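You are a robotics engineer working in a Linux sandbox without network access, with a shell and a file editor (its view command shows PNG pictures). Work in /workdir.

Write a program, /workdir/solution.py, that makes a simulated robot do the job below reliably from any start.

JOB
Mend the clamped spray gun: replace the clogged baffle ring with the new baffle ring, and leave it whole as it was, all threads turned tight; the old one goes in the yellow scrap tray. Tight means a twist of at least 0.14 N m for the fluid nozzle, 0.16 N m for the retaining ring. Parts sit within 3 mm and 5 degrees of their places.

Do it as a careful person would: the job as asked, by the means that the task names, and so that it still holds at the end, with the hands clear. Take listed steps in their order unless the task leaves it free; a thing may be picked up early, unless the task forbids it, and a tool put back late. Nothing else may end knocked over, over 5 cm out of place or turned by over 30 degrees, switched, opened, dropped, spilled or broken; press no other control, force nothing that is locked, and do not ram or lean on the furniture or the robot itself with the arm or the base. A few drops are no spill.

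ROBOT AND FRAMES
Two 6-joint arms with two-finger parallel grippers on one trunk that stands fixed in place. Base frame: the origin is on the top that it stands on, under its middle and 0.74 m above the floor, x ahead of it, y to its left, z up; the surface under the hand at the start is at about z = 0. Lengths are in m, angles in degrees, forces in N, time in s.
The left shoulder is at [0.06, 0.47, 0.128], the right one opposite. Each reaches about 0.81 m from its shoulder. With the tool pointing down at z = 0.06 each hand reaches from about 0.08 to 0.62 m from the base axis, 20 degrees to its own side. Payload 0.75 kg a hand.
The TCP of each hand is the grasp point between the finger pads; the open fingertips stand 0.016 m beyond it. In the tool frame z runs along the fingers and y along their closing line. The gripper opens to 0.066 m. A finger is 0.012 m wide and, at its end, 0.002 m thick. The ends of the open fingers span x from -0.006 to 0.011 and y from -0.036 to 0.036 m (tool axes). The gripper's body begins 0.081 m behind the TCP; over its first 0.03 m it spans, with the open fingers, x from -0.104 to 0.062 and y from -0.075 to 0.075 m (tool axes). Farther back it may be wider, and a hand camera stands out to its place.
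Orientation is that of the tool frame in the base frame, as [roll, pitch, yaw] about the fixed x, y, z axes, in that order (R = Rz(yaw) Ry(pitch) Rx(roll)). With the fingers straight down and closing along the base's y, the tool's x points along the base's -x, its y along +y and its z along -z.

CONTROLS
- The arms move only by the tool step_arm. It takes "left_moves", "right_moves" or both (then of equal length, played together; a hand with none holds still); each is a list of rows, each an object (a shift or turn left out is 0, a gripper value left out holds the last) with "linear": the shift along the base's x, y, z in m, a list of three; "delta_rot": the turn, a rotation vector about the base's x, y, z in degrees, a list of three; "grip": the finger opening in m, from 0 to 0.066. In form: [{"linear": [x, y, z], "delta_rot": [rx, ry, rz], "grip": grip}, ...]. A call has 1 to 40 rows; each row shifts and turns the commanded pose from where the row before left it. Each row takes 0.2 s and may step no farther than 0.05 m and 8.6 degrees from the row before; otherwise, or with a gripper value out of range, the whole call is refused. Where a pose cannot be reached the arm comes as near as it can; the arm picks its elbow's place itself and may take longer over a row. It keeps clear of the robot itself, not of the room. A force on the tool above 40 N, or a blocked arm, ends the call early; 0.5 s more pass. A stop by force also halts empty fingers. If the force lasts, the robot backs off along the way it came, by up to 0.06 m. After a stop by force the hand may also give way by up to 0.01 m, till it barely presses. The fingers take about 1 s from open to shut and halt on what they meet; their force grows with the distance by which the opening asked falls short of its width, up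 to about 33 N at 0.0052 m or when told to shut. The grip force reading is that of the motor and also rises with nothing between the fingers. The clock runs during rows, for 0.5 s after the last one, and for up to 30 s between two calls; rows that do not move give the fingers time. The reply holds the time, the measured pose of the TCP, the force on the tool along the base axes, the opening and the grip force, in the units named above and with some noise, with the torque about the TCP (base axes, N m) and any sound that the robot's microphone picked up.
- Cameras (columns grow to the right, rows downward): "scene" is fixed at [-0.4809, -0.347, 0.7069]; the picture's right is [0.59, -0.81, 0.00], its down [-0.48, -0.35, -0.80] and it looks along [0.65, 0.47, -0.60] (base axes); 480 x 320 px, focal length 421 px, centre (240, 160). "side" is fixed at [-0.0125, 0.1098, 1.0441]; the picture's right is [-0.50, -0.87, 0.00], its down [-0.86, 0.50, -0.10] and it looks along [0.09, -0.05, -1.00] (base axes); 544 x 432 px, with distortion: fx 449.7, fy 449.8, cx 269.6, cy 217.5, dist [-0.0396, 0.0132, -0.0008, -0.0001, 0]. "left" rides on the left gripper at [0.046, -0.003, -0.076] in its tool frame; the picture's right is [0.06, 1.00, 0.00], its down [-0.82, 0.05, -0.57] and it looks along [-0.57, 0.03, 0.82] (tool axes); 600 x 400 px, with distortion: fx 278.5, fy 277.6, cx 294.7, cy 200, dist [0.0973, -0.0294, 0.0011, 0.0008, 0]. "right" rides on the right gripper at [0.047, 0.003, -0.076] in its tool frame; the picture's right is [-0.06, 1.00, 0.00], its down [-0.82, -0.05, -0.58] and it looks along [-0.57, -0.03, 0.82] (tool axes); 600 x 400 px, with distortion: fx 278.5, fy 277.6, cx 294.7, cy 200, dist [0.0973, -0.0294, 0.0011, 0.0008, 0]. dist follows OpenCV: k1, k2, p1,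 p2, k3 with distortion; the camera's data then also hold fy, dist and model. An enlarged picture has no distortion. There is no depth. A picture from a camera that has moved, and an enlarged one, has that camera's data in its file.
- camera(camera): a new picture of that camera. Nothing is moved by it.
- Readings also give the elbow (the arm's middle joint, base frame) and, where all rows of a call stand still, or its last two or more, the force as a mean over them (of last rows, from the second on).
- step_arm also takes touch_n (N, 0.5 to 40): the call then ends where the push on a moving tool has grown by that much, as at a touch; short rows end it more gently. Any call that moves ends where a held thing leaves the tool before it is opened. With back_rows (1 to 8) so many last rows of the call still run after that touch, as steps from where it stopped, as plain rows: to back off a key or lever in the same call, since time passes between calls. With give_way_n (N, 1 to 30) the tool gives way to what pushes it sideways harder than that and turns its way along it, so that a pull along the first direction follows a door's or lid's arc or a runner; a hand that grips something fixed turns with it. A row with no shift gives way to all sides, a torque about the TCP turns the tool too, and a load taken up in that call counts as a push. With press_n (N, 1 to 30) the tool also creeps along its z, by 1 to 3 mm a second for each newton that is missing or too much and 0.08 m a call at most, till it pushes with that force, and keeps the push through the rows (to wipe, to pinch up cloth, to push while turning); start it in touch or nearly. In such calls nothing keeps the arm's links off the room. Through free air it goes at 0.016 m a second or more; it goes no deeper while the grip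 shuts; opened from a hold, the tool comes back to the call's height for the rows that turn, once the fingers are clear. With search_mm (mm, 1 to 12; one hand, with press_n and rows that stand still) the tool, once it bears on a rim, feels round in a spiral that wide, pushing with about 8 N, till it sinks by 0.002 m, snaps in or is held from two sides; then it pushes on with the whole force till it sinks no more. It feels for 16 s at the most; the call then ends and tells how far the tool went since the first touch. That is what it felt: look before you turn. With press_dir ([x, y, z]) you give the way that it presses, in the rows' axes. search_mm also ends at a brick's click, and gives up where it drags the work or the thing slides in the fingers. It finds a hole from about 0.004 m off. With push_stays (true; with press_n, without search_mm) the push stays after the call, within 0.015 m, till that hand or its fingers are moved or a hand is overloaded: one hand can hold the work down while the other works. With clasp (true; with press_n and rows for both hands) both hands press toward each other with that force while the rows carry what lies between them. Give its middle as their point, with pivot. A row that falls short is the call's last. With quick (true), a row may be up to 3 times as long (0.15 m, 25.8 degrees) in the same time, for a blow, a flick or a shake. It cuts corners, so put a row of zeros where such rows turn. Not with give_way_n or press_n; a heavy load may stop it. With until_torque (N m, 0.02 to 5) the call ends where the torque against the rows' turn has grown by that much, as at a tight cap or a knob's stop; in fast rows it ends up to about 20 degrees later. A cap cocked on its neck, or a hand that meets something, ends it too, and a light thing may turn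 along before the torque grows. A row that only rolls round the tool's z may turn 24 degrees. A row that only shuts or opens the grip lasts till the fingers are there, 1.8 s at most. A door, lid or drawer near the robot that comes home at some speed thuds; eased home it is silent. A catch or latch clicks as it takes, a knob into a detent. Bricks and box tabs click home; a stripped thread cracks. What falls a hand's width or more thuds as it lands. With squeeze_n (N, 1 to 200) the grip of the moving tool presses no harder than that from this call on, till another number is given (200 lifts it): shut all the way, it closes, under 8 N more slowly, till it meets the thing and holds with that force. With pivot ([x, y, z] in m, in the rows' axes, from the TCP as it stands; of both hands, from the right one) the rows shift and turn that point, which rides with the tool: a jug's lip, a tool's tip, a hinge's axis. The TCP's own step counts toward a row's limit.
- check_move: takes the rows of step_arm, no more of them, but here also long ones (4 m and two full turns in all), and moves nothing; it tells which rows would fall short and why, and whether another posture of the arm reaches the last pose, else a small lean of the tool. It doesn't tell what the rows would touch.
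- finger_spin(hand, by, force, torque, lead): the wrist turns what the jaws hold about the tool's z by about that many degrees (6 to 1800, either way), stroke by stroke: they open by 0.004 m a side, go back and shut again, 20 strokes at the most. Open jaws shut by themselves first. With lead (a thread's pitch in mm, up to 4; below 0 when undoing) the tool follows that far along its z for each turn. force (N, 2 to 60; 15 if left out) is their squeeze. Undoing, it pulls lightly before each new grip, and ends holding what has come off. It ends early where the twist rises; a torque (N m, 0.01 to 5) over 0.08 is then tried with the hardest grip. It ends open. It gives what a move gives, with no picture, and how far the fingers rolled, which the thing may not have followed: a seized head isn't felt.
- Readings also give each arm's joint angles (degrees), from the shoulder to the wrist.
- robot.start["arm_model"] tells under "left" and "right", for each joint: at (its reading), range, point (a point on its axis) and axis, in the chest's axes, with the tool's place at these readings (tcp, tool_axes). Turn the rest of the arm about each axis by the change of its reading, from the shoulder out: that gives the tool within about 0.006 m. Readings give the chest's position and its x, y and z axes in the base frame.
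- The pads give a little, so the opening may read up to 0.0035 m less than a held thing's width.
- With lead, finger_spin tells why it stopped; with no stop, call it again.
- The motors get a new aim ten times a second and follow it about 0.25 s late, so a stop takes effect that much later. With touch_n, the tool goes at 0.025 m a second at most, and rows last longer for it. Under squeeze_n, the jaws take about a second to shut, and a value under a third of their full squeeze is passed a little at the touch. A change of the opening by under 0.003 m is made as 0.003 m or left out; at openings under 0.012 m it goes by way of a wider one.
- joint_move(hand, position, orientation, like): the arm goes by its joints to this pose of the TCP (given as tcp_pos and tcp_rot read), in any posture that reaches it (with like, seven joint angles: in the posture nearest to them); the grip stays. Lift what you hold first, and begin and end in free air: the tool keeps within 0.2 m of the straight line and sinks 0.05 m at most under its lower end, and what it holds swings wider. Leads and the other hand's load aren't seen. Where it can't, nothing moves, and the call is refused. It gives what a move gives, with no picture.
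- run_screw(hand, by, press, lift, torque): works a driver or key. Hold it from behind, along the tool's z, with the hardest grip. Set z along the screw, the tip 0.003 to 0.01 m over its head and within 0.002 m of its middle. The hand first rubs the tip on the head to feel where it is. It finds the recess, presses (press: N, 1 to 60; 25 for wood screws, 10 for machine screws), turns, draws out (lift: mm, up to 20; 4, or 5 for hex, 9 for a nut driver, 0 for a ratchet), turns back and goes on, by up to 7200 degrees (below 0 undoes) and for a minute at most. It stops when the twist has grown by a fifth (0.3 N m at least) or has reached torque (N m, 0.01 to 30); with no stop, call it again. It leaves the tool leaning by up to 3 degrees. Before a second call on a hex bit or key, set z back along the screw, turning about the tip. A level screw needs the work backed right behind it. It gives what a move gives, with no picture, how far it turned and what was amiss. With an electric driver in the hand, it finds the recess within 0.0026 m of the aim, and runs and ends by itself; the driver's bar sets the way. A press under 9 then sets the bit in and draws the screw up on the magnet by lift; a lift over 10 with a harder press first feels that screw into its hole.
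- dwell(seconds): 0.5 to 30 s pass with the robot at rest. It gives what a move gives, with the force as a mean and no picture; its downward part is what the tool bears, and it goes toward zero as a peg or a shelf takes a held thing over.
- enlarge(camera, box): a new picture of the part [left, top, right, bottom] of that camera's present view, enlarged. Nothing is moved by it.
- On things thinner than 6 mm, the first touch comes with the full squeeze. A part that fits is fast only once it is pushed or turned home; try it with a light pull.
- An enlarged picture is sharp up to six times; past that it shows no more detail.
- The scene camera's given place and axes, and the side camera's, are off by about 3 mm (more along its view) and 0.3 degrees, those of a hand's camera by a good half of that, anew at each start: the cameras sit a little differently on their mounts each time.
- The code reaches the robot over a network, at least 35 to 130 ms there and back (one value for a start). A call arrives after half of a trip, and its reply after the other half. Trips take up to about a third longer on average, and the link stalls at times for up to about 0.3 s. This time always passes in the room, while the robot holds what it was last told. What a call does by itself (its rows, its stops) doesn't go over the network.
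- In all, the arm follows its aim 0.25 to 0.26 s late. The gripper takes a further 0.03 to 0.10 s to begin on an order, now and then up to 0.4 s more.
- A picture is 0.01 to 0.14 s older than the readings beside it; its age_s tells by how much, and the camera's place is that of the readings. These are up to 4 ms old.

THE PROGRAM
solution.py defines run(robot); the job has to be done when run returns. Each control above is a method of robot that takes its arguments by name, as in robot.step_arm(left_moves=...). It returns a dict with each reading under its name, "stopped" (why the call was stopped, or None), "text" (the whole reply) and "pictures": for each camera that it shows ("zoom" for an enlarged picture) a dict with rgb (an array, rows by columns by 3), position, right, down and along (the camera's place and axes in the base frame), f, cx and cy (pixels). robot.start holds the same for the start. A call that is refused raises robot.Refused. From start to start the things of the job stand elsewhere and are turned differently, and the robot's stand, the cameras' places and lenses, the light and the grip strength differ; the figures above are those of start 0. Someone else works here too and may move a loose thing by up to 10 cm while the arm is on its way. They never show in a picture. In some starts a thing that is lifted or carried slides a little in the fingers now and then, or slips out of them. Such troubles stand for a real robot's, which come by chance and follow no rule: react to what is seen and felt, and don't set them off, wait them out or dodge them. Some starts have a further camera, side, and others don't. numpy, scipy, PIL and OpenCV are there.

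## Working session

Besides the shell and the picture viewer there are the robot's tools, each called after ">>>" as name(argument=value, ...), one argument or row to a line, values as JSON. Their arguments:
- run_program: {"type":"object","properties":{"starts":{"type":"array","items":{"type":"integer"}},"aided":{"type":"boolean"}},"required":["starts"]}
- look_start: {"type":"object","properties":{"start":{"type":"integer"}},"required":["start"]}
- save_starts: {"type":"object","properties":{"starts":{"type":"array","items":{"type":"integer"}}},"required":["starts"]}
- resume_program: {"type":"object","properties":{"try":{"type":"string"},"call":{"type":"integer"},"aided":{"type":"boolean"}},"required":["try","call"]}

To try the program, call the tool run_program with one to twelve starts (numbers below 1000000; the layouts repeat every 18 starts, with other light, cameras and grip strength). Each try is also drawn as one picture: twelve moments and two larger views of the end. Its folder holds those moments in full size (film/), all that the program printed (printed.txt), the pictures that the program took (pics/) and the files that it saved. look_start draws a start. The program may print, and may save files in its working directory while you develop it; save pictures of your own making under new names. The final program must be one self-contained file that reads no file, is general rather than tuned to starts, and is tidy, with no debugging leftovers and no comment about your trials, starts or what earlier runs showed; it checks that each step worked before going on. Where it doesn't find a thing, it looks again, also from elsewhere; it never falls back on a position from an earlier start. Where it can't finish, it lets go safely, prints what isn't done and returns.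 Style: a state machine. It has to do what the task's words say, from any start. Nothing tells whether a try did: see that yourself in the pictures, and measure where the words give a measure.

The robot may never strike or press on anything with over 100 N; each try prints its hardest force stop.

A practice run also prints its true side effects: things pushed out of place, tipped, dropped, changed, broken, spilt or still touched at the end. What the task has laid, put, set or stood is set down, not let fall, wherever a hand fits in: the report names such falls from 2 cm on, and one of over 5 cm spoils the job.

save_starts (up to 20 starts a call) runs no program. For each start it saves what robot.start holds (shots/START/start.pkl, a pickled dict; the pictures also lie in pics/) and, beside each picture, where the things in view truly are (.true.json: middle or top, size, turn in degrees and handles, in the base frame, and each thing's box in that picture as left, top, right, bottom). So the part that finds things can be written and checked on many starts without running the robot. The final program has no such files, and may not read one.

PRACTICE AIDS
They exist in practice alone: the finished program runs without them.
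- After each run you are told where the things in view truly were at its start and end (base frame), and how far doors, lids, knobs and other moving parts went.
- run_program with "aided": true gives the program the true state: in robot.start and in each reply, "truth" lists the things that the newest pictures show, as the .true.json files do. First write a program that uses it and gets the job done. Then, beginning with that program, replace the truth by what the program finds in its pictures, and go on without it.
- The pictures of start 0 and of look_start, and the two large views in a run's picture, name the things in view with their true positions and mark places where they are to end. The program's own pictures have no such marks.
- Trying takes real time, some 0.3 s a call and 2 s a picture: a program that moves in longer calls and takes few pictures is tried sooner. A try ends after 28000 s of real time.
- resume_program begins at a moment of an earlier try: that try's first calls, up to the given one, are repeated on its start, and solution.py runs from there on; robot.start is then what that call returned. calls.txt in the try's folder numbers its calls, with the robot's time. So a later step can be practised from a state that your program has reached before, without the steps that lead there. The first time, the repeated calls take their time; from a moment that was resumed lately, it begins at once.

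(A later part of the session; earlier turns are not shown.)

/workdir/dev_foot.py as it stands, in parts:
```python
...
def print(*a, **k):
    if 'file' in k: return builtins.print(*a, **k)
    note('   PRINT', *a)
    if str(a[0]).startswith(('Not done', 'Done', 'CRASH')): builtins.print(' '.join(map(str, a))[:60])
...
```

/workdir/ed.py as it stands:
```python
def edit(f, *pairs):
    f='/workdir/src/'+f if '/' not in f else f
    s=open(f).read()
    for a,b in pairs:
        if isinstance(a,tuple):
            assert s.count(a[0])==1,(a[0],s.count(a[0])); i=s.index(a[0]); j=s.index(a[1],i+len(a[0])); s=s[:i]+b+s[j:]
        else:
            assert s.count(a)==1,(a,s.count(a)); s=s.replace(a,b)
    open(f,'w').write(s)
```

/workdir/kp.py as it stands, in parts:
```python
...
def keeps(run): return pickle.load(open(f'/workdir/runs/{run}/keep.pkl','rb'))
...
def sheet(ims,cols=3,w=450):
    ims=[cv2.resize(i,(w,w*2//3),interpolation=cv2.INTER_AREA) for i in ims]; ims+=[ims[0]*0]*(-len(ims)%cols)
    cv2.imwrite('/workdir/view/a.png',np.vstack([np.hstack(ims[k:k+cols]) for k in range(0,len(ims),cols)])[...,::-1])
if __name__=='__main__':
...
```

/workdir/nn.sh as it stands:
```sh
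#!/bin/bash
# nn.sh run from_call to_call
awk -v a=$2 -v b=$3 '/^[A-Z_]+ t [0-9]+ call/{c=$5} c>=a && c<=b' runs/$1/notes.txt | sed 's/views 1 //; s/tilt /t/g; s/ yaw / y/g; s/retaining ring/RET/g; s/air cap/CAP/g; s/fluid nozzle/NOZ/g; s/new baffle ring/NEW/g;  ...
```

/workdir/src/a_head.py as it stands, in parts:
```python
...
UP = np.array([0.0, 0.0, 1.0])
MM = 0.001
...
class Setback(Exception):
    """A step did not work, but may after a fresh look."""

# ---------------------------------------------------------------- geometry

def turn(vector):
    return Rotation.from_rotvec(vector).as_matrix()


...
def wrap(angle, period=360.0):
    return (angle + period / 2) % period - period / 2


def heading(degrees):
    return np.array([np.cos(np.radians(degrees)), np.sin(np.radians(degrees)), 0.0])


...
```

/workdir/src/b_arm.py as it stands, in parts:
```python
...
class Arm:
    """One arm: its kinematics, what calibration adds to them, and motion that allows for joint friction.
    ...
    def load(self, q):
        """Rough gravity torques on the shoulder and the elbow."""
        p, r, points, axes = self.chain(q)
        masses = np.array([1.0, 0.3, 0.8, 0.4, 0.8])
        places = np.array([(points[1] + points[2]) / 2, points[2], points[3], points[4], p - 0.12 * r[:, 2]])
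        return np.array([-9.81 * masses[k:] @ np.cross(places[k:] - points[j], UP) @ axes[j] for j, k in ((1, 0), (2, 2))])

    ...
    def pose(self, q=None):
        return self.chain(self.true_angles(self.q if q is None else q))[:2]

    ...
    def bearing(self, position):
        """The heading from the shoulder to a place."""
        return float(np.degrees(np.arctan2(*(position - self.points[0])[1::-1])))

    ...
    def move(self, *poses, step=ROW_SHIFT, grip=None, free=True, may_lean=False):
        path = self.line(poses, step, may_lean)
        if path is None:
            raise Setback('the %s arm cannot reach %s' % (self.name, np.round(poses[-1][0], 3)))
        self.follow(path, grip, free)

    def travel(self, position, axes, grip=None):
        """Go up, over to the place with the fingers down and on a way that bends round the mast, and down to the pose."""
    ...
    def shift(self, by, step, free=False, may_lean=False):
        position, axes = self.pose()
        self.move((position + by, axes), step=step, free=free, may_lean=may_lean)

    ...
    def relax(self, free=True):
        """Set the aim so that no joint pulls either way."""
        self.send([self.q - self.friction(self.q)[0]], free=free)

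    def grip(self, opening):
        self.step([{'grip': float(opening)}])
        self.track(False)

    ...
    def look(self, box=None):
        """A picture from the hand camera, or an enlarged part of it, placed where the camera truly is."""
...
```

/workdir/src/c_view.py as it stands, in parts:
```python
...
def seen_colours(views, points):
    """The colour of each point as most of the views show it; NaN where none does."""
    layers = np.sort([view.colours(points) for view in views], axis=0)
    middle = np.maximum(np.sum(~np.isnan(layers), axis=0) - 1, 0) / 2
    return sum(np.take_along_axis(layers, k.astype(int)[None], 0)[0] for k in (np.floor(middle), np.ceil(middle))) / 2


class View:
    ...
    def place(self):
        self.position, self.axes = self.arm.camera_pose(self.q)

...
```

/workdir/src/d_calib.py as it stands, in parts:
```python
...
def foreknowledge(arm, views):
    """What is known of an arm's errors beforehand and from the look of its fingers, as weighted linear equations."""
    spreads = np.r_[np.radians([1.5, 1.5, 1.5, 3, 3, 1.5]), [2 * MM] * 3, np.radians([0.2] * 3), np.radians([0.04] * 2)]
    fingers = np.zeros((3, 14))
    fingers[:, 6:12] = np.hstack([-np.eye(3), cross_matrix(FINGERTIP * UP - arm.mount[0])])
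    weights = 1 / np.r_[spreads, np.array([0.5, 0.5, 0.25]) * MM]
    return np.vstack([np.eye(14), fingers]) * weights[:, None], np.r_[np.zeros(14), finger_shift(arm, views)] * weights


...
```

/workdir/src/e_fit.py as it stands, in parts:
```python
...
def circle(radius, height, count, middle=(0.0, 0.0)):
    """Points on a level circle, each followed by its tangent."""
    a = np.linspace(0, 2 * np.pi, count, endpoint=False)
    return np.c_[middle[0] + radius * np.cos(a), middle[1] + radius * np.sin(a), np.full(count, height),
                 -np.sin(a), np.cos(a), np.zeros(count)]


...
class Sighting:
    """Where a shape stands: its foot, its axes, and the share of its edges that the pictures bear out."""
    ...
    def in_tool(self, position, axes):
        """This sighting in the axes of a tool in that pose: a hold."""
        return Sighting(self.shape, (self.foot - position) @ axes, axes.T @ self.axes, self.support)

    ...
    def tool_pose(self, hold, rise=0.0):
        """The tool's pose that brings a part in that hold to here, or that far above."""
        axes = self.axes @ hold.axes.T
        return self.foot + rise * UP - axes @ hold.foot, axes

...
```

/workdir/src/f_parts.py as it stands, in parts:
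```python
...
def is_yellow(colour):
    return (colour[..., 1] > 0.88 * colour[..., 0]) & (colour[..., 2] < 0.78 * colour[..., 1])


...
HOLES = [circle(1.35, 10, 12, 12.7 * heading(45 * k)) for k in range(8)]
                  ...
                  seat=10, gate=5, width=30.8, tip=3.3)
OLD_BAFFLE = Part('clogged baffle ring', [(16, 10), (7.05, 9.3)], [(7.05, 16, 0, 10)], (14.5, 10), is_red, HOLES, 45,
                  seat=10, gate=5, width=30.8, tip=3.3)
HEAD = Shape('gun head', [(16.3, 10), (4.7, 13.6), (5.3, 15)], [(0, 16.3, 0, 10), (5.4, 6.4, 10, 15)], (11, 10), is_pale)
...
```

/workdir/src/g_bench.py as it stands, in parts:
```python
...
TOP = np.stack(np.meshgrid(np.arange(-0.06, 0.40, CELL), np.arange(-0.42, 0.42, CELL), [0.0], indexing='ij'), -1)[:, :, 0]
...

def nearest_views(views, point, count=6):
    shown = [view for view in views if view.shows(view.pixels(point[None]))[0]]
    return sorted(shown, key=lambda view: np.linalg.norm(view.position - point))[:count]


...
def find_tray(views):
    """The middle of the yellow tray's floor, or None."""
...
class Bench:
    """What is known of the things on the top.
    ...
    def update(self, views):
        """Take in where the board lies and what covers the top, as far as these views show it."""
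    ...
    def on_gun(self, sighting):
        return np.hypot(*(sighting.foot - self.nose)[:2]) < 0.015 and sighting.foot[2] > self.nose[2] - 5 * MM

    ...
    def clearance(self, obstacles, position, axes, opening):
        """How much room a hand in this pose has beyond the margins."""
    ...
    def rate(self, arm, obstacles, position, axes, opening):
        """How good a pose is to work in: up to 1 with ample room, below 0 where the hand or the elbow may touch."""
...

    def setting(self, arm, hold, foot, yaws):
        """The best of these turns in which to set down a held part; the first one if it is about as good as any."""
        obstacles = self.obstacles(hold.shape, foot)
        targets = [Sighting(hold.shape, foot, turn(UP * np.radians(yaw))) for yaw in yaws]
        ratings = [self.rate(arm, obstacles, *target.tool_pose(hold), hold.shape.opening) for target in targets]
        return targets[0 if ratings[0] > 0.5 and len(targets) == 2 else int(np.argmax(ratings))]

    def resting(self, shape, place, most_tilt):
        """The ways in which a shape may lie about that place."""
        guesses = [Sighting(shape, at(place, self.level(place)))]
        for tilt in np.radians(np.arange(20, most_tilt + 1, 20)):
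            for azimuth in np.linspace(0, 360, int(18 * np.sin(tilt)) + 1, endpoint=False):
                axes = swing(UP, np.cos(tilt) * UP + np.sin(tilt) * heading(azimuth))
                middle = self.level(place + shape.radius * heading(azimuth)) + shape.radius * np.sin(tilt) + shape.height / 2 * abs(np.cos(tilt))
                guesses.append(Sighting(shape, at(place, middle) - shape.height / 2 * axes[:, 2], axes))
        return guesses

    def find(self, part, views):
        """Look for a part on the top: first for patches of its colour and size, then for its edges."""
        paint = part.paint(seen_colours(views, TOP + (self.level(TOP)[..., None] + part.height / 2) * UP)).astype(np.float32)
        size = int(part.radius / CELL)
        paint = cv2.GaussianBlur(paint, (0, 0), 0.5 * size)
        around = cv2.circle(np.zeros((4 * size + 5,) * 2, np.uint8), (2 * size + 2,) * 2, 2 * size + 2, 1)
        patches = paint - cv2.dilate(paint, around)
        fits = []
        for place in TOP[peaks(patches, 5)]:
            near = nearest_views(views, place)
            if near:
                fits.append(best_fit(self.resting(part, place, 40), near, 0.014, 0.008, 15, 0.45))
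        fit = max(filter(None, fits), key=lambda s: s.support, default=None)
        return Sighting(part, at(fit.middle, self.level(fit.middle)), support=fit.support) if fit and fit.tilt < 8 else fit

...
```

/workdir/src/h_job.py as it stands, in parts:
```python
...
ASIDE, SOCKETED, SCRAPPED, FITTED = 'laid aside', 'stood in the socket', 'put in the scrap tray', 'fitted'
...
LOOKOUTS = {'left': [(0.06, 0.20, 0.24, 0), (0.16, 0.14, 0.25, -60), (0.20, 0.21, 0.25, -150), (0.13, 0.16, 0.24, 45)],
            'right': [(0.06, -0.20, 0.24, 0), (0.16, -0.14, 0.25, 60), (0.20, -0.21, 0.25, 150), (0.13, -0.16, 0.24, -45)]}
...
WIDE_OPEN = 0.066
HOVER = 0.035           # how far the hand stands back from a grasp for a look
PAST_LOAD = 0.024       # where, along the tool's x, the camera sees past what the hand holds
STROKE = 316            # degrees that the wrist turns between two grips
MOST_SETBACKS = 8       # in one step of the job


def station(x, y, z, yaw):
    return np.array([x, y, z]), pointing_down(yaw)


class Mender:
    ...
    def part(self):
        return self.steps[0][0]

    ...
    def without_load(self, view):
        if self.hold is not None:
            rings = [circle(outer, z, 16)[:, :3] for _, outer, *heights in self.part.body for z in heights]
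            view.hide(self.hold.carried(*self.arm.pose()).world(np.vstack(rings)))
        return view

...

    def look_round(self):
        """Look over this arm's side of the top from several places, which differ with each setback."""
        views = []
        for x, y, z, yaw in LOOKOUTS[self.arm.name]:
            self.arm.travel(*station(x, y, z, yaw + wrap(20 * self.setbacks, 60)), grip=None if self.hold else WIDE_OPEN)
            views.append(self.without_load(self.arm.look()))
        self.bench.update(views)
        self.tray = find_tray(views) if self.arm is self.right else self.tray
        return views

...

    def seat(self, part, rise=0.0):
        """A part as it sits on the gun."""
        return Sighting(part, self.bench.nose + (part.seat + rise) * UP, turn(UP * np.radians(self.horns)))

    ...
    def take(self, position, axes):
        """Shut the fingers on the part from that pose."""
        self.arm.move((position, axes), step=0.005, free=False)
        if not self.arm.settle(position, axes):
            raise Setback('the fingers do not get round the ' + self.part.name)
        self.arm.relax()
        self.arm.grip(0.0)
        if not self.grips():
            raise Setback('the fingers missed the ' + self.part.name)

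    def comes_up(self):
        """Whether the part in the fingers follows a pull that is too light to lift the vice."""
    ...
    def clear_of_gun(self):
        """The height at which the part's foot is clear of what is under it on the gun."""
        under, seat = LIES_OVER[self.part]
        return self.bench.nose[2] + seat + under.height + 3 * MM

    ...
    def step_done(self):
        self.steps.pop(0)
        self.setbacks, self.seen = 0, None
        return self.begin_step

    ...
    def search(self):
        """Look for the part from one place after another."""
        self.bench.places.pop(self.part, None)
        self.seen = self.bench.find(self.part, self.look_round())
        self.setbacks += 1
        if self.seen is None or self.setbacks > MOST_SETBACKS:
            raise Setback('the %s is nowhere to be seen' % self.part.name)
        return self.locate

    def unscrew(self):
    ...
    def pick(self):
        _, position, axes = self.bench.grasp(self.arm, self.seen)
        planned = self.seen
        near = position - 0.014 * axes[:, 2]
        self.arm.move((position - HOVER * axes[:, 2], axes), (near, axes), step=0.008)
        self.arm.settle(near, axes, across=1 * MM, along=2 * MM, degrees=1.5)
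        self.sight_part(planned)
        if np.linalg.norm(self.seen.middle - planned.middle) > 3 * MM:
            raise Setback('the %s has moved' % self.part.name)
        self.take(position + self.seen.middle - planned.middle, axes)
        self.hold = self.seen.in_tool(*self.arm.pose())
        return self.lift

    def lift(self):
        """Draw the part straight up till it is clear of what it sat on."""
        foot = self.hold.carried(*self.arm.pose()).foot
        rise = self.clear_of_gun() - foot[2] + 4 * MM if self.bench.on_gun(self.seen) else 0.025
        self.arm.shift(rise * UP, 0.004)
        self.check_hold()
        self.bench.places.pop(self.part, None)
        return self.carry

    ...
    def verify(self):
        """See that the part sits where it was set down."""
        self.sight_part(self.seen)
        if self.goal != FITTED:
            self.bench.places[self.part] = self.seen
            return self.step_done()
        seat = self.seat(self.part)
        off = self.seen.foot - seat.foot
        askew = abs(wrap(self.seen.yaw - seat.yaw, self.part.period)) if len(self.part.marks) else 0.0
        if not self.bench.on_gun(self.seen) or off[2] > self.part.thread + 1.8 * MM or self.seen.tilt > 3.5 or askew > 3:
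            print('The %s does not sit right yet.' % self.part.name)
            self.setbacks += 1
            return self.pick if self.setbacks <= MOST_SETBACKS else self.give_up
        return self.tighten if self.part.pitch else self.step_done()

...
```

```bash
cd /workdir && sed -i 's/np.array(\[0.5, 0.5, 0.25\]) \* MM\]/[0.25 * MM] * 3]/' src/d_calib.py; f=$(ls runs/020_start14/pics/*right.png | awk -F/ '$4+0>300' | head -1); echo $f; python3 - $f <<'E'
import cv2,numpy as np,sys
from kp import *
k=[k for k in keeps('020_start14') if k['name'].startswith('clogged')][0]; print(k['top'])
im=cv2.imread(sys.argv[1])[...,::-1]; c=(im+2.)/k['top']; m=is_yellow(c)
for x,y in ((300,20),(300,60),(300,90),(250,50),(350,50)): print(x,y,im[y-2:y+3,x-2:x+3].mean((0,1)).round(),c[y-2:y+3,x-2:x+3].mean((0,1)).round(2))
cv2.imwrite('view/a.png',cv2.resize(np.hstack([im,np.repeat(m[...,None],3,2).astype(np.uint8)*255])[...,::-1],None,fx=.6,fy=.6))
E
```

```text
runs/020_start14/pics/359_right.png
[188.5 175.  144.5]
300 20 [255. 255. 192.] [1.36 1.47 1.34]
300 60 [255. 255. 178.] [1.36 1.47 1.24]
300 90 [255. 255. 154.] [1.36 1.47 1.08]
250 50 [255. 255. 147.] [1.36 1.47 1.03]
350 50 [254. 255. 170.] [1.36 1.47 1.19]
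```

View /workdir/view/a.png

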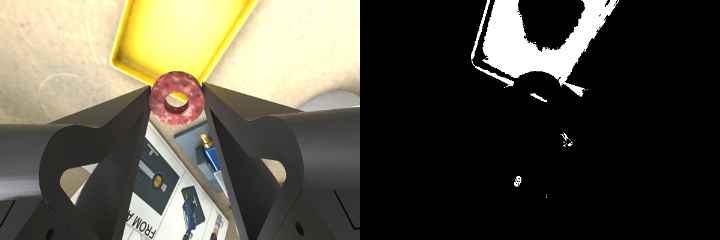

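```bash
cd /workdir && python3 - <<'E'
from ed import edit
edit('f_parts.py',('''is_red, HOLES, 45,
                  seat=10, gate=5, width=30.8, tip=3.3)''','''is_red, HOLES, 45,
                  seat=10, gate=5, width=30.8, tip=3.8)'''))
edit('g_bench.py',
(('    def setting(','    def resting'),'''    def setting(self, arm, hold, foot, yaws):
        """The best of these turns in which to set down a held part; of two, the first if it will do."""
        obstacles, opening, ratings = self.obstacles(hold.shape, foot), hold.shape.opening, []
        targets = [Sighting(hold.shape, foot, turn(UP * np.radians(yaw))) for yaw in yaws]
        for target in targets:
            position, axes = target.tool_pose(hold)
            room = self.clearance(obstacles, position - axes @ [PAST_LOAD, 0, 0.08], axes, opening)
            ratings.append(self.rate(arm, obstacles, position, axes, opening) + min(room, 0) / 0.012)
        return targets[0 if ratings[0] > 0.5 and len(targets) == 2 else int(np.argmax(ratings))]

'''),
('''

def nearest_views''','''PAST_LOAD = 0.024       # where, along the tool's x, the camera sees past what the hand holds


def nearest_views'''),
('''        fit = max(filter(None, fits), key=lambda s: s.support, default=None)''',
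'''        fit = max(filter(None, fits), key=lambda s: s.support - 0.1 * (s.tilt > 8), default=None)'''),
('''            if near:
''','''            if len(near) > 1:
'''))
edit('h_job.py',
("PAST_LOAD = 0.024       # where, along the tool's x, the camera sees past what the hand holds\n",""),
(('    def look_round(self):','    def seat('),'''    def look_from(self, stations):
        """Wide pictures from those of these stations that the hand has room in and reaches."""
        views = []
        for position, axes in stations:
            if self.bench.clearance(self.bench.obstacles(None, position), position, axes, WIDE_OPEN) > 0.005:
                try:
                    self.arm.travel(position, axes, grip=None if self.hold else WIDE_OPEN)
                except OutOfReach:
                    continue
                views.append(self.without_load(self.arm.look()))
        return views

    def look_at(self, place):
        """Pictures of a place from three sides, which differ with each setback."""
        stations = []
        for roll in np.array([-100, 0, 100]) + wrap(25 * self.setbacks, 75):
            yaw = self.arm.bearing(place) + roll
            spot = place[:2] - 0.04 * heading(yaw)[:2]
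            stations.append(station(*spot * max(1, 0.15 / np.linalg.norm(spot)), Arm.CRUISE, yaw))
        return self.look_from(stations)

    def look_round(self):
        """Pictures of this arm's whole side of the top."""
        return self.look_from([station(x, y, z, yaw + wrap(20 * self.setbacks, 60)) for x, y, z, yaw in LOOKOUTS[self.arm.name]])

    def shows_all_round(self, paint, place, radius):
        """Whether a fresh picture has that paint, or glare, all round a place."""
        disc = place + np.array([circle(share * radius, 0.0, 24)[:, :3] for share in (0.2, 0.4, 0.6, 0.8, 1.0)])
        colours = self.without_load(self.arm.look()).colours(disc).reshape(-1, 3)
        colours = colours[~np.isnan(colours[:, 0])]
        return len(colours) > 20 and np.mean(paint(colours) | (colours[:, 1] * self.arm.top_colour[1] > 250)) > 0.9

'''),
('''        self.arm.relax()
        self.arm.grip(0.0)''','''        if self.arm is self.left and self.bench.on_gun(self.seen):
            self.arm.relax()
        self.arm.grip(0.0)'''),
('''        """Look for the part from one place after another."""
        self.bench.places.pop(self.part, None)
        self.seen = self.bench.find(self.part, self.look_round())
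        self.setbacks += 1
        if self.seen is None or self.setbacks > MOST_SETBACKS:
            raise Setback('the %s is nowhere to be seen' % self.part.name)
        return self.locate
''','''        """Look for the part round the place where it was last seen, and then all over the top."""
        self.bench.places.pop(self.part, None)
        views = self.look_at(self.seen.foot) if self.seen else []
        self.seen = views and self.bench.find(self.part, views)
        if not self.seen or self.seen.support < 0.7:
            views += self.look_round()
            self.bench.update(views)
            self.seen = self.bench.find(self.part, views)
        self.setbacks += 1
        if self.seen is None or self.setbacks > MOST_SETBACKS:
            raise Setback('the %s is nowhere to be seen' % self.part.name)
        return self.locate
'''),
('''        self.hold = self.seen.in_tool(*self.arm.pose())
        return self.lift''','''        hold = self.seen.in_tool(*self.arm.pose())
        if not self.comes_up():
            raise Setback('the %s does not come up' % self.part.name)
        self.hold = hold
        return self.lift'''),
('''        rise = self.clear_of_gun() - foot[2] + 4 * MM if self.bench.on_gun(self.seen) else 0.025
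        self.arm.shift(rise * UP, 0.004)''','''        rise = self.clear_of_gun() - foot[2] + 4 * MM if self.bench.on_gun(self.seen) else 0.02
        self.arm.shift(max(rise, 3 * MM) * UP, 0.004)'''),
('''        self.look_round()
        raise Setback('the place''','''        views = self.look_round()
        self.bench.update(views)
        if self.goal == SCRAPPED:
            self.tray = find_tray(views)
        raise Setback('the place'''),
('''        if self.goal != FITTED:
            self.bench.places[self.part] = self.seen
            return self.step_done()
''','''        if self.goal != FITTED:
            self.bench.places[self.part] = self.seen
            if self.goal == SCRAPPED:
                self.tray = find_tray(self.look_at(self.seen.foot))
                if self.tray is not None and np.linalg.norm(self.seen.foot - self.tray) > 0.045:
                    raise Setback('the %s is not in the tray' % self.part.name)
            return self.step_done()
'''))
edit('a_head.py',('''# ---------------------------------------------------------------- geometry''','''class OutOfReach(Setback):
    """An arm cannot make a move, and has not begun it."""


# ---------------------------------------------------------------- geometry'''))
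edit('b_arm.py',("raise Setback('the %s arm cannot reach","raise OutOfReach('the %s arm cannot reach"))
E
./build.sh; cat > t23.py <<'E'
from surv import *
for i in range(18):
    L,R,views,cloud,T=load(i)
    for a in (L,R): a.top_colour=np.nanmedian(seen_colours([v for v in views if v.arm is a],TOP[::3,::3]),axis=(0,1))
    b=Bench([v for v in views if v.arm is L],cloud); row=[]
    for x,y,z,yaw in LOOKOUTS['left']+LOOKOUTS['right']:
        p,r=station(x,y,z,yaw); row.append(b.clearance(b.obstacles(None,p),p,r,.066)*1000)
    print(i,np.round(row))
E
python3 t23.py | awk 'NR%4==1'
```

```text
1651 solution.py
0 [ 93.  78. 121.  75.  93. 102. 143. 107.]
4 [ 93.  81. 117.  77.  93. 102. 143. 107.]
8 [ 93.  69. 119.  75.  93. 102.  90. 107.]
12 [ 93.  83. 120.  79.  93. 102. 143. 107.]
16 [ 93.  99. 101. 107.  93.  93.  82.  96.]
```

>>> run_program(
  starts=[14,18,20,22,23,24,26,27,28,31,33,34],
  aided=true,
)

```text
start 14: the program ran to its end; ended at 324 s after 185 calls; force stops 0; side effects: none; picture: runs/022_start14/film.png
truly, at the start (base frame, m): new baffle ring middle [0.159, 0.184, 0.017], turned 112.0 degrees; air cap middle [0.179, 0.04, 0.155], turned -90.0 degrees; retaining ring middle [0.179, 0.04, 0.136], turned -90.0 degrees; scrap top [0.14, -0.238, 0.004], turned -58.0 degrees; spray gun leaflet middle [0.353, 0.052, 0.133], turned -91.0 degrees; clamped spray gun middle [0.179, 0.01, 0.068], turned -90.0 degrees; gun parts board middle [0.129, 0.24, 0.014], turned -74.0 degrees; lacquer bottle middle [0.179, -0.71, 0.02], turned -180.0 degrees; yellow scrap tray middle [0.14, -0.238, 0.015], turned -58.0 degrees; red touch-up bottle middle [0.079, -0.7, 0.02], turned -180.0 degrees
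truly, at the end (base frame, m): new baffle ring middle [0.159, 0.184, 0.017], turned 112.0 degrees; air cap middle [0.179, 0.04, 0.156], turned -96.0 degrees; fluid nozzle middle [0.179, 0.04, 0.142], turned -90.0 degrees; retaining ring middle [0.114, 0.226, 0.024], turned -67.0 degrees; clogged baffle ring middle [0.179, 0.04, 0.135], turned -90.0 degrees; scrap top [0.14, -0.238, 0.004], turned -58.0 degrees; gun parts board middle [0.129, 0.24, 0.014], turned -74.0 degrees; spray gun leaflet middle [0.353, 0.052, 0.133], turned -91.0 degrees; yellow scrap tray middle [0.14, -0.238, 0.015], turned -58.0 degrees; clamped spray gun middle [0.179, 0.01, 0.068], turned -90.0 degrees
Not done: air cap not laid aside; fluid nozzle not stood in

start 18: the program ran to its end; ended at 789 s after 620 calls; force stops 0; side effects: none; picture: runs/022_start18/film.png
truly, at the start (base frame, m): new baffle ring middle [0.111, 0.226, 0.017], turned -48.0 degrees; air cap middle [0.179, 0.04, 0.155], turned -90.0 degrees; retaining ring middle [0.179, 0.04, 0.136], turned -90.0 degrees; scrap top [0.135, -0.203, 0.004], turned -83.0 degrees; spray gun leaflet middle [0.397, 0.097, 0.133], turned -104.0 degrees; clamped spray gun middle [0.179, 0.01, 0.068], turned -90.0 degrees; gun parts board middle [0.143, 0.277, 0.014], turned -84.0 degrees; yellow scrap tray middle [0.135, -0.203, 0.015], turned -83.0 degrees
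truly, at the end (base frame, m): new baffle ring middle [0.178, 0.04, 0.135], turned -45.0 degrees; air cap middle [0.179, 0.04, 0.155], turned -90.0 degrees; fluid nozzle middle [0.179, 0.04, 0.142], turned -102.0 degrees; retaining ring middle [0.179, 0.04, 0.136], turned -93.0 degrees; clogged baffle ring middle [0.132, -0.204, 0.009], turned -91.0 degrees; scrap top [0.135, -0.203, 0.004], turned -83.0 degrees; gun parts board middle [0.141, 0.28, 0.014], turned -83.0 degrees; spray gun leaflet middle [0.397, 0.097, 0.133], turned -104.0 degrees; yellow scrap tray middle [0.135, -0.203, 0.015], turned -83.0 degrees; clamped spray gun middle [0.179, 0.01, 0.068], turned -90.0 degrees
Done.

start 20: the program ran to its end; ended at 703 s after 385 calls; force stops 0; side effects: none; picture: runs/022_start20/film.png
truly, at the start (base frame, m): new baffle ring middle [0.108, 0.241, 0.017], turned -143.0 degrees; air cap middle [0.179, 0.04, 0.155], turned -90.0 degrees; retaining ring middle [0.179, 0.04, 0.136], turned -90.0 degrees; scrap top [0.107, -0.217, 0.004], turned -61.0 degrees; spray gun leaflet middle [0.36, 0.091, 0.133], turned -91.0 degrees; clamped spray gun middle [0.179, 0.01, 0.068], turned -90.0 degrees; gun parts board middle [0.142, 0.274, 0.014], turned -87.0 degrees; yellow scrap tray middle [0.107, -0.217, 0.015], turned -61.0 degrees
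truly, at the end (base frame, m): new baffle ring middle [0.108, 0.241, 0.017], turned -143.0 degrees; air cap middle [0.179, 0.04, 0.155], turned -90.0 degrees; fluid nozzle middle [0.179, 0.04, 0.142], turned -90.0 degrees; retaining ring middle [0.179, 0.04, 0.136], turned -90.0 degrees; scrap top [0.107, -0.217, 0.004], turned -61.0 degrees; gun parts board middle [0.142, 0.274, 0.014], turned -87.0 degrees; spray gun leaflet middle [0.36, 0.091, 0.133], turned -91.0 degrees; yellow scrap tray middle [0.107, -0.217, 0.015], turned -61.0 degrees; clamped spray gun middle [0.179, 0.01, 0.068], turned -90.0 degrees
Not done: retaining ring not laid aside; air cap not laid as

start 22: the program ran to its end; ended at 450 s after 288 calls; force stops 0; side effects: none; picture: runs/022_start22/film.png
truly, at the start (base frame, m): new baffle ring middle [0.226, 0.227, 0.017], turned -27.0 degrees; air cap middle [0.179, 0.04, 0.155], turned -90.0 degrees; retaining ring middle [0.179, 0.04, 0.136], turned -90.0 degrees; scrap top [0.159, -0.217, 0.004], turned -70.0 degrees; spray gun leaflet middle [0.394, 0.08, 0.133], turned -87.0 degrees; clamped spray gun middle [0.179, 0.01, 0.068], turned -90.0 degrees; gun parts board middle [0.141, 0.236, 0.014], turned -81.0 degrees; lacquer bottle middle [0.179, -0.71, 0.02], turned -180.0 degrees; yellow scrap tray middle [0.159, -0.217, 0.015], turned -70.0 degrees; red touch-up bottle middle [0.079, -0.7, 0.02], turned -180.0 degrees
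truly, at the end (base frame, m): new baffle ring middle [0.226, 0.227, 0.017], turned -27.0 degrees; air cap middle [0.158, 0.26, 0.028], turned -120.0 degrees; fluid nozzle middle [0.25, 0.106, 0.01], turned -5.0 degrees; retaining ring middle [0.127, 0.206, 0.024], turned -139.0 degrees; clogged baffle ring middle [0.179, 0.04, 0.135], turned -90.0 degrees; scrap top [0.159, -0.217, 0.004], turned -70.0 degrees; gun parts board middle [0.141, 0.236, 0.014], turned -81.0 degrees; spray gun leaflet middle [0.395, 0.08, 0.133], turned -87.0 degrees; yellow scrap tray middle [0.159, -0.217, 0.015], turned -70.0 degrees; clamped spray gun middle [0.179, 0.01, 0.068], turned -90.0 degrees
Not done: fluid nozzle not stood in the socket; clogged baff

start 23: the program ran to its end; ended at 845 s after 681 calls; force stops 0; side effects: none; picture: runs/022_start23/film.png
truly, at the start (base frame, m): new baffle ring middle [0.09, 0.278, 0.017], turned -66.0 degrees; air cap middle [0.179, 0.04, 0.155], turned -90.0 degrees; retaining ring middle [0.179, 0.04, 0.136], turned -90.0 degrees; scrap top [0.101, -0.213, 0.004], turned -82.0 degrees; gun parts board middle [0.159, 0.23, 0.014], turned -100.0 degrees; spray gun leaflet middle [0.396, -0.013, 0.133], turned -95.0 degrees; clamped spray gun middle [0.179, 0.01, 0.068], turned -90.0 degrees; lacquer bottle middle [0.179, -0.71, 0.02], turned -180.0 degrees; red touch-up bottle middle [0.079, -0.7, 0.02], turned -180.0 degrees
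truly, at the end (base frame, m): new baffle ring middle [0.179, 0.039, 0.135], turned -89.0 degrees; air cap middle [0.179, 0.04, 0.156], turned -85.0 degrees; fluid nozzle middle [0.179, 0.04, 0.142], turned -90.0 degrees; retaining ring middle [0.179, 0.04, 0.136], turned -96.0 degrees; scrap top [0.101, -0.213, 0.004], turned -82.0 degrees; gun parts board middle [0.16, 0.23, 0.014], turned -100.0 degrees; clamped spray gun middle [0.179, 0.01, 0.068], turned -90.0 degrees; yellow scrap tray middle [0.101, -0.213, 0.015], turned -82.0 degrees; spray gun leaflet middle [0.396, -0.013, 0.133], turned -95.0 degrees
Done.

start 24: the program did not end by itself; ended at 73 s after 55 calls; force stops 0; side effects: none; picture: runs/022_start24/film.png
truly, at the start (base frame, m): new baffle ring middle [0.066, 0.175, 0.017], turned -82.0 degrees; air cap middle [0.179, 0.04, 0.155], turned -90.0 degrees; retaining ring middle [0.179, 0.04, 0.136], turned -90.0 degrees; scrap top [0.144, -0.185, 0.004], turned -85.0 degrees; spray gun leaflet middle [0.365, 0.009, 0.133], turned -89.0 degrees; clamped spray gun middle [0.179, 0.01, 0.068], turned -90.0 degrees; gun parts board middle [0.096, 0.266, 0.014], turned -63.0 degrees; lacquer bottle middle [0.179, -0.71, 0.02], turned -180.0 degrees
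truly, at the end (base frame, m): new baffle ring middle [0.066, 0.175, 0.017], turned -82.0 degrees; air cap middle [0.179, 0.04, 0.155], turned -90.0 degrees; retaining ring middle [0.179, 0.04, 0.136], turned -90.0 degrees; scrap top [0.144, -0.185, 0.004], turned -85.0 degrees; gun parts board middle [0.096, 0.266, 0.014], turned -63.0 degrees; yellow scrap tray middle [0.144, -0.185, 0.015], turned -85.0 degrees; clamped spray gun middle [0.179, 0.01, 0.068], turned -90.0 degrees; spray gun leaflet middle [0.365, 0.009, 0.133], turned -89.0 degrees

start 26: the program ran to its end; ended at 886 s after 667 calls; force stops 0; side effects: none; picture: runs/022_start26/film.png
truly, at the start (base frame, m): new baffle ring middle [0.005, 0.24, 0.005], turned 123.0 degrees; air cap middle [0.129, 0.04, 0.155], turned -90.0 degrees; retaining ring middle [0.129, 0.04, 0.136], turned -90.0 degrees; scrap top [0.021, -0.223, 0.004], turned -79.0 degrees; spray gun leaflet middle [0.334, -0.008, 0.133], turned -98.0 degrees; gun parts board middle [0.107, 0.247, 0.014], turned -89.0 degrees; clamped spray gun middle [0.129, 0.01, 0.068], turned -90.0 degrees
truly, at the end (base frame, m): new baffle ring middle [0.129, 0.04, 0.135], turned 47.0 degrees; air cap middle [0.129, 0.04, 0.155], turned -90.0 degrees; fluid nozzle middle [0.129, 0.04, 0.142], turned -148.0 degrees; retaining ring middle [0.129, 0.04, 0.136], turned -108.0 degrees; clogged baffle ring middle [0.018, -0.225, 0.009], turned -60.0 degrees; scrap top [0.021, -0.223, 0.004], turned -79.0 degrees; gun parts board middle [0.106, 0.248, 0.014], turned -89.0 degrees; spray gun leaflet middle [0.334, -0.008, 0.133], turned -98.0 degrees; clamped spray gun middle [0.129, 0.01, 0.068],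 turned -90.0 degrees; yellow scrap tray middle [0.021, -0.223, 0.015], turned -79.0 degrees
Done.

start 27: the program ran to its end; ended at 762 s after 597 calls; force stops 0; side effects: none; picture: runs/022_start27/film.png
truly, at the start (base frame, m): new baffle ring middle [0.054, 0.267, 0.017], turned 144.0 degrees; air cap middle [0.129, -0.01, 0.155], turned -90.0 degrees; retaining ring middle [0.129, -0.01, 0.136], turned -90.0 degrees; scrap top [0.018, -0.258, 0.004], turned -122.0 degrees; spray gun leaflet middle [0.334, -0.066, 0.133], turned -88.0 degrees; clamped spray gun middle [0.129, -0.04, 0.068], turned -90.0 degrees; yellow scrap tray middle [0.018, -0.258, 0.015], turned -122.0 degrees; gun parts board middle [0.126, 0.241, 0.014], turned -88.0 degrees
truly, at the end (base frame, m): new baffle ring middle [0.129, -0.01, 0.135], turned 44.0 degrees; air cap middle [0.129, -0.01, 0.156], turned -87.0 degrees; fluid nozzle middle [0.129, -0.01, 0.142], turned -90.0 degrees; retaining ring middle [0.129, -0.01, 0.136], turned -90.0 degrees; clogged baffle ring middle [0.018, -0.26, 0.009], turned -75.0 degrees; scrap top [0.018, -0.258, 0.004], turned -122.0 degrees; gun parts board middle [0.126, 0.241, 0.014], turned -88.0 degrees; spray gun leaflet middle [0.334, -0.066, 0.133], turned -88.0 degrees; yellow scrap tray middle [0.018, -0.258, 0.015], turned -122.0 degrees; clamped spray gun middle [0.129, -0.04, 0.068], turned -90.0 degrees
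Done.

start 28: the program ran to its end; ended at 737 s after 562 calls; force stops 0; side effects: none; picture: runs/022_start28/film.png
truly, at the start (base frame, m): new baffle ring middle [0.159, 0.204, 0.017], turned -52.0 degrees; air cap middle [0.179, 0.04, 0.155], turned -90.0 degrees; retaining ring middle [0.179, 0.04, 0.136], turned -90.0 degrees; scrap top [0.074, -0.217, 0.004], turned -71.0 degrees; spray gun leaflet middle [0.401, 0.049, 0.133], turned -87.0 degrees; clamped spray gun middle [0.179, 0.01, 0.068], turned -90.0 degrees; gun parts board middle [0.167, 0.253, 0.014], turned -89.0 degrees; yellow scrap tray middle [0.074, -0.217, 0.015], turned -71.0 degrees
truly, at the end (base frame, m): new baffle ring middle [0.179, 0.041, 0.135], turned -135.0 degrees; air cap middle [0.179, 0.04, 0.155], turned -90.0 degrees; fluid nozzle middle [0.179, 0.04, 0.142], turned -101.0 degrees; retaining ring middle [0.179, 0.04, 0.136], turned -95.0 degrees; clogged baffle ring middle [0.072, -0.211, 0.009], turned -74.0 degrees; scrap top [0.074, -0.217, 0.004], turned -71.0 degrees; gun parts board middle [0.167, 0.254, 0.014], turned -89.0 degrees; spray gun leaflet middle [0.401, 0.049, 0.133], turned -87.0 degrees; clamped spray gun middle [0.179, 0.01, 0.068], turned -90.0 degrees; yellow scrap tray middle [0.074, -0.217, 0.015], turned -71.0 degrees
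Done.

start 31: the program ran to its end; ended at 699 s after 532 calls; force stops 0; side effects: none; picture: runs/022_start31/film.png
truly, at the start (base frame, m): new baffle ring middle [0.017, 0.227, 0.014], turned -109.0 degrees; air cap middle [0.129, 0.04, 0.155], turned -90.0 degrees; retaining ring middle [0.129, 0.04, 0.136], turned -90.0 degrees; scrap top [0.03, -0.196, 0.004], turned -110.0 degrees; spray gun leaflet middle [0.346, 0.035, 0.133], turned -94.0 degrees; gun parts board middle [0.107, 0.211, 0.014], turned -96.0 degrees; clamped spray gun middle [0.129, 0.01, 0.068], turned -90.0 degrees; lacquer bottle middle [0.129, -0.71, 0.02], turned -180.0 degrees
truly, at the end (base frame, m): new baffle ring middle [0.129, 0.041, 0.135], turned -1.0 degrees; air cap middle [0.129, 0.04, 0.156], turned -90.0 degrees; fluid nozzle middle [0.129, 0.04, 0.142], turned -90.0 degrees; retaining ring middle [0.129, 0.04, 0.136], turned -60.0 degrees; clogged baffle ring middle [0.028, -0.195, 0.009], turned -76.0 degrees; scrap top [0.03, -0.196, 0.004], turned -110.0 degrees; gun parts board middle [0.107, 0.211, 0.014], turned -96.0 degrees; spray gun leaflet middle [0.346, 0.035, 0.133], turned -94.0 degrees; clamped spray gun middle [0.129, 0.01, 0.068], turned -90.0 degrees; yellow scrap tray middle [0.03, -0.196, 0.015], turned -110.0 degrees
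Done.

start 33: the program ran to its end; ended at 745 s after 584 calls; force stops 0; side effects: none; picture: runs/022_start33/film.png
truly, at the start (base frame, m): new baffle ring middle [0.08, 0.283, 0.014], turned -31.0 degrees; air cap middle [0.179, 0.04, 0.155], turned -90.0 degrees; retaining ring middle [0.179, 0.04, 0.136], turned -90.0 degrees; scrap top [0.118, -0.202, 0.004], turned -94.0 degrees; spray gun leaflet middle [0.394, 0.061, 0.133], turned -96.0 degrees; gun parts board middle [0.163, 0.24, 0.014], turned -102.0 degrees; clamped spray gun middle [0.179, 0.01, 0.068], turned -90.0 degrees; red touch-up bottle middle [0.079, -0.7, 0.02], turned -180.0 degrees
truly, at the end (base frame, m): new baffle ring middle [0.179, 0.04, 0.135], turned 45.0 degrees; air cap middle [0.179, 0.04, 0.156], turned -89.0 degrees; fluid nozzle middle [0.179, 0.04, 0.142], turned -132.0 degrees; retaining ring middle [0.179, 0.04, 0.136], turned -80.0 degrees; clogged baffle ring middle [0.117, -0.198, 0.009], turned -89.0 degrees; scrap top [0.118, -0.202, 0.004], turned -94.0 degrees; gun parts board middle [0.163, 0.24, 0.014], turned -102.0 degrees; spray gun leaflet middle [0.394, 0.061, 0.133], turned -96.0 degrees; yellow scrap tray middle [0.118, -0.202, 0.015], turned -94.0 degrees; clamped spray gun middle [0.179, 0.01, 0.068], turned -90.0 degrees
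Done.

start 34: the program ran to its end; ended at 779 s after 614 calls; force stops 0; side effects: none; picture: runs/022_start34/film.png
truly, at the start (base frame, m): new baffle ring middle [0.123, 0.255, 0.017], turned -20.0 degrees; air cap middle [0.129, -0.01, 0.155], turned -90.0 degrees; retaining ring middle [0.129, -0.01, 0.136], turned -90.0 degrees; scrap top [0.035, -0.237, 0.004], turned -82.0 degrees; spray gun leaflet middle [0.306, -0.036, 0.133], turned -93.0 degrees; clamped spray gun middle [0.129, -0.04, 0.068], turned -90.0 degrees; gun parts board middle [0.077, 0.203, 0.014], turned -99.0 degrees; yellow scrap tray middle [0.035, -0.237, 0.015], turned -82.0 degrees
truly, at the end (base frame, m): new baffle ring middle [0.13, -0.01, 0.135], turned -47.0 degrees; air cap middle [0.129, -0.01, 0.155], turned -87.0 degrees; fluid nozzle middle [0.129, -0.01, 0.142], turned -74.0 degrees; retaining ring middle [0.129, -0.01, 0.136], turned -60.0 degrees; scrap top [0.035, -0.236, 0.004], turned -82.0 degrees; gun parts board middle [0.077, 0.203, 0.014], turned -99.0 degrees; spray gun leaflet middle [0.306, -0.036, 0.133], turned -93.0 degrees; yellow scrap tray middle [0.035, -0.236, 0.015], turned -82.0 degrees; clamped spray gun middle [0.129, -0.04, 0.068], turned -90.0 degrees
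Done.
```

```bash
cd /workdir && python3 sm.py 022; tail -3 runs/022_start24/notes.txt | cut -c1-200; cat runs/022_start24/printed.txt | tail -5 | cut -c1-300
```

```text
022_start14 FAIL 324.2 185 F8  | search@123 CAP/aside; search@123 CAP is nowhere to be seen; search@140 CAP/aside; search@140 CAP is nowhere to be seen; search@151 CAP/aside; search@151 CAP is nowhere to be seen; search@162 CAP/aside ...4 more
022_start18 OK 788.8 620 F13 .21/.23/.33 .16/.30/.34 | verify@322 The NEW does not sit right yet. 
022_start20 FAIL 702.8 385 F8  | study@55 nose of gun cannot be made out; study@114 nose of gun cannot be made out; survey@120 left arm cannot reach [0.1 0.2 0.3]; survey@143 left arm cannot reach [0.2 0.1 0.3]; study@229 nose of gun cannot be made out; survey@235 left arm cannot reach [0.1 0.1 0.3]; survey@261 left arm cannot reach [0.1 0.1 0.3] ...3 more
022_start22 FAIL 450.0 288 F9  | ! 230 stopped in row 6 (left hand): held thing left tool; commanded pose is now measured o; carry@229 left arm was stopped: stopped in row 6 (left hand): held thing left to; search@237 NOZ/sock; search@237 NOZ is nowhere to be seen; search@254 NOZ/sock; search@254 NOZ is nowhere to be seen; search@265 NOZ/sock ...4 more
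022_start23 OK 845.0 681 F12 .22/.25/.30 .37/.19/.62 | lower@317 NOZ stuck 3.5; search@494 RET/fitted; pick@502 RET does not come up; pick@517 RET does not come up 
022_start24 FAIL    fit  parts board [147.3 249.1  11.8] tilt 0.0 yaw 27.1 sup 0.55 views 16 pic 25  F0  |  
022_start26 OK 885.7 667 F12 .19/.31/.25 .19/.25/.46 | ! 132 stopped in row 1 (left hand): held thing left tool; commanded pose is now measured o; carry@131 left arm was stopped: stopped in row 1 (left hand): held thing left to; pick@140 CAP does not come up; pick@278 fingers missed OLD; lower@349 NEW stuck 4.6 
022_start27 OK 762.3 597 F14 .16/.31/.24 .25/.33/.78 | pick@118 CAP does not come up 
022_start28 OK 736.6 562 F13 .22/.25/.30 .31/.13/.66 | lower@413 CAP stuck 10.1 
022_start31 OK 699.3 532 F20 .13/.27/.32 .21/.30/.53 |  
022_start33 OK 745.2 584 F14 .15/.30/.24 .12/.27/.37 |  
022_start34 OK 778.7 614 F16 .25/.24/.29 .07/.06/.06 .17/.29/.48 | pick@125 CAP does not come up; tighten@513 RET is not where it was expected 
SURVEY t 0 call 0 pic 0 retaining ring/laid aside p [256.8 134.4 322.8] yaw -0
   fit  retaining ring [178.2  35.7 123.7] tilt 0.1 yaw 0.0 sup 0.48 views 16 pic 25 TRUE [179.  40.] z 124 tilt 0 yaw -90.0
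   fit  parts board [147.3 249.1  11.8] tilt 0.0 yaw 27.1 sup 0.55 views 16 pic 25 
```

```bash
cd /workdir && ./nn.sh 022_start14 112 130 | grep -v "settle\|CAP None views" | head -16; ./nn.sh 022_start20 0 56; ls runs/022_start24; ./nn.sh 022_start27 116 130; ./nn.sh 022_start26 128 150 | grep -v settle | head -20
```

```text
LOWER t 182 call 114 pic 35 RET/laid aside p [116. 228. 38.9] y-68
 mv miss [0.7 0.4 -0.4] F [-1.6, 4.5, 1.1] open 41.4
 mv miss [0.3 -2.7 0.5] F [-0.9, 4.4, 2.1] open 41.4
 mv miss [0. -0.9 -0.8] F [0.1, 0.1, 3.6] open 41.4
VERIFY t 190 call 120 pic 35 RET/laid aside p [115. 228. 65.3] y-68
 fit RET [115.9 227. 11.5] t0.3 y75.0 sup 0.86 pic 36 TRUE [114. 226.] z 12 t0 y-67.0
BEGIN_STEP t 190 call 121 pic 36 CAP/laid aside p [115. 228. 65.3] y-68
LOCATE t 190 call 121 pic 36 CAP/laid aside p [115. 228. 65.3] y-68
 fit CAP None pic 37 TRUE [179. 40.] z 140 t0 y-96.0
SEARCH t 194 call 123 pic 37 CAP/laid aside p [178.8 42. 201.8] y-70
 fit parts board [179.1 217.7 12. ] t0.0 y16.8 sup 0.72 views 7 pic 44 
 PRINT Setback: the CAP is nowhere to be seen
SURVEY t 0 call 0 pic 0 RET/laid aside p [291.1 202.9 323.3] y-0
 fit RET [187.3 36.7 124.5] t0.3 y-0.0 sup 0.55 views 16 pic 25 TRUE [179. 40.] z 124 t0 y-90.0
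 fit parts board [192. 237.7 12.5] t0.0 y3.9 sup 0.60 views 16 pic 25 
 fit NEW [116. 237.5 13.2] t3.9 y-8.1 sup 0.85 views 6 pic 25 TRUE [108. 241.] z 12 t0 y-143.0
 fit NEW None views 4 pic 25 TRUE [108. 241.] z 12 t0 y-143.0
 fit NEW None views 2 pic 25 TRUE [108. 241.] z 12 t0 y-143.0
 fit NEW None views 2 pic 25 TRUE [108. 241.] z 12 t0 y-143.0
STUDY t 75 call 55 pic 25 RET/laid aside p [195.4 260.9 272. ] y0
 fit RET [187.6 37.1 124.1] t0.5 y0.0 sup 0.64 pic 26 TRUE [179. 40.] z 124 t0 y-90.0
 fit CAP [187.6 37. 140.2] t0.9 y-89.0 sup 0.65 pic 26 TRUE [179. 40.] z 140 t0 y-90.0
 fit RET [187.3 37.4 124.6] t0.7 y0.0 sup 0.63 pic 27 TRUE [179. 40.] z 124 t0 y-90.0
 fit CAP None pic 27 TRUE [179. 40.] z 140 t0 y-90.0
 fit RET [187.5 37. 124.5] t0.4 y-0.0 sup 0.58 pic 28 TRUE [179. 40.] z 124 t0 y-90.0
 fit CAP None pic 28 TRUE [179. 40.] z 140 t0 y-90.0
 PRINT Setback: the nose of the gun cannot be made out
calls.txt
film
film.png
notes.txt
pics
printed.txt
solution.py
BEGIN_STEP t 178 call 116 pic 36 CAP/laid aside p [116.7 223.2 65.3] y-59
LOCATE t 178 call 116 pic 36 CAP/laid aside p [116.7 223.2 65.3] y-59
 fit CAP [131.7 -11.8 139.4] t0.5 y89.0 sup 0.72 pic 37 TRUE [129. -10.] z 140 t0 y-90.0
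PICK t 182 call 118 pic 37 CAP/laid aside p [132.6 -11.5 206.6] y-80
 settle 1 [-0.2 0.4 1.1] [0.3 0. 0.1] 
 fit CAP [131.7 -12. 139.4] t0.9 y90.9 sup 0.77 pic 38 TRUE [129. -10.] z 140 t0 y-90.0
 mv miss [0.2 -0.2 -0.9] F [0.9, -2.7, 3.1] open 44.0
 settle 0 [-0.2 0.2 0.9] [-0.1 -0. 0.1] 
 mv miss [-1.4 0.7 -1.4] F [-0.1, 5.9, -3.8] open 26.3
 mv miss [0.1 -0.1 -1.7] F [-0.7, 4.3, -5.6] open 26.3
 PRINT Setback: the CAP does not come up
RECOVER t 191 call 126 pic 38 CAP/laid aside p [131.6 -11.5 164.3] y-80
 mv miss [0.5 0.8 -1.7] F [-1.1, 10.4, -3.7] open 44.0
LOCATE t 195 call 129 pic 38 CAP/laid aside p [132. -10.7 195.6] y-80
 fit CAP [131.6 -11.5 139.7] t0.1 y83.8 sup 0.73 pic 39 TRUE [129. -10.] z 140 t0 y-96.0
LIFT t 199 call 129 pic 38 CAP/laid aside p [124.9 42.3 167.2] y-80
 mv miss [0.2 0.7 -1.8] F [0.2, 1.0, -4.6] open 27.6
 fit CAP [125.1 42.6 162.7] t1.3 y-93.8 sup 0.64 pic 39 TRUE [128. 42.] z 139 t9 y-98.0
CARRY t 201 call 131 pic 39 CAP/laid aside p [125.1 43. 187.2] y-80
 ! 132 stopped in row 1 (left hand): the held thing left the tool; the commanded pose is now the measured one
 PRINT Setback: the left arm was stopped: stopped in row 1 (left hand): the held thing left the tool; the commanded pose is now th
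RECOVER t 202 call 132 pic 39 CAP/laid aside p [125.2 42.7 188.4] y-80
 mv miss [-0.1 1.1 -0.9] F [-0.1, 5.3, -3.5] open 43.9
LOCATE t 208 call 136 pic 39 CAP/laid aside p [124.7 44.6 221.4] y-80
 fit CAP [125. 41.9 142.5] t5.7 y-98.8 sup 0.56 pic 40 TRUE [128. 41.] z 139 t10 y-98.0
 fit CAP [125.6 40. 142.7] t9.6 y-98.9 sup 0.76 pic 41 TRUE [128. 41.] z 139 t10 y-98.0
PICK t 210 call 140 pic 41 CAP/laid aside p [118.6 44.5 195.6] y-70
 fit CAP [125.5 40. 143.3] t9.9 y-99.0 sup 0.74 pic 42 TRUE [128. 41.] z 139 t10 y-98.0
 mv miss [-0.2 -0.1 -0.1] F [1.0, -1.7, 2.9] open 43.9
 mv miss [-0.2 0.1 -1.6] F [0.4, 0.5, -3.9] open 26.8
 mv miss [-0.2 0.8 -1.8] F [-0.1, 1.2, -5.2] open 26.8
 PRINT Setback: the CAP does not come up
RECOVER t 220 call 149 pic 42 CAP/laid aside p [122.6 43.9 169. ] y-70
 mv miss [-0.8 1. -3.3] F [0.4, 0.5, -4.2] open 43.7
```

```bash
cd /workdir && python3 kp.py 022_start14:37 022_start20:27 022_start23:$(grep -B1 "^SEARCH" runs/022_start23/notes.txt | head -1 | sed 's/.*pic \([0-9]*\).*/\1/') ; grep -B3 "RET is not where\|retaining ring is not where" runs/022_start34/notes.txt | cut -c1-200 | tail -3;  grep -B2 "retaining ring is not where" runs/020_start7/notes.txt | cut -c1-200
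```

```text
022_start14 37 (396, 600, 3) [0.8  0.7  0.36] True [0.74, 0.21, 0.26]
022_start20 27 (396, 600, 3) [0.42 0.45 0.52] True [0.62, 0.34, 0.24]
022_start20 27 (396, 600, 3) [0.87 0.76 0.41] False [0.64, 0.17, 0.13]
022_start23 84 (396, 600, 3) [0.9  0.82 0.73] False [0.02, 0.01, 0.03]
   mv miss [-0.   0.1  1.4] F [0.1, -4.4, 3.7] open 40.2
0.03 0.08 0.05 0.06 0.06 0.07 0.06 0.06    fit retaining ring None views 1 pic 92 TRUE [129. -10.] z 125 tilt 0 yaw 76.0
   PRINT Setback: the retaining ring is not where it was expected
   mv miss [0.  0.  1.5] F [0.6, 0.0, 3.7] open 41.1
0.07 0.04 0.08 0.05 0.03 0.05 0.07 0.04    fit retaining ring None views 1 pic 86 TRUE [179.  40.] z 126 tilt 0 yaw 30.0
   PRINT Setback: the retaining ring is not where it was expected
```

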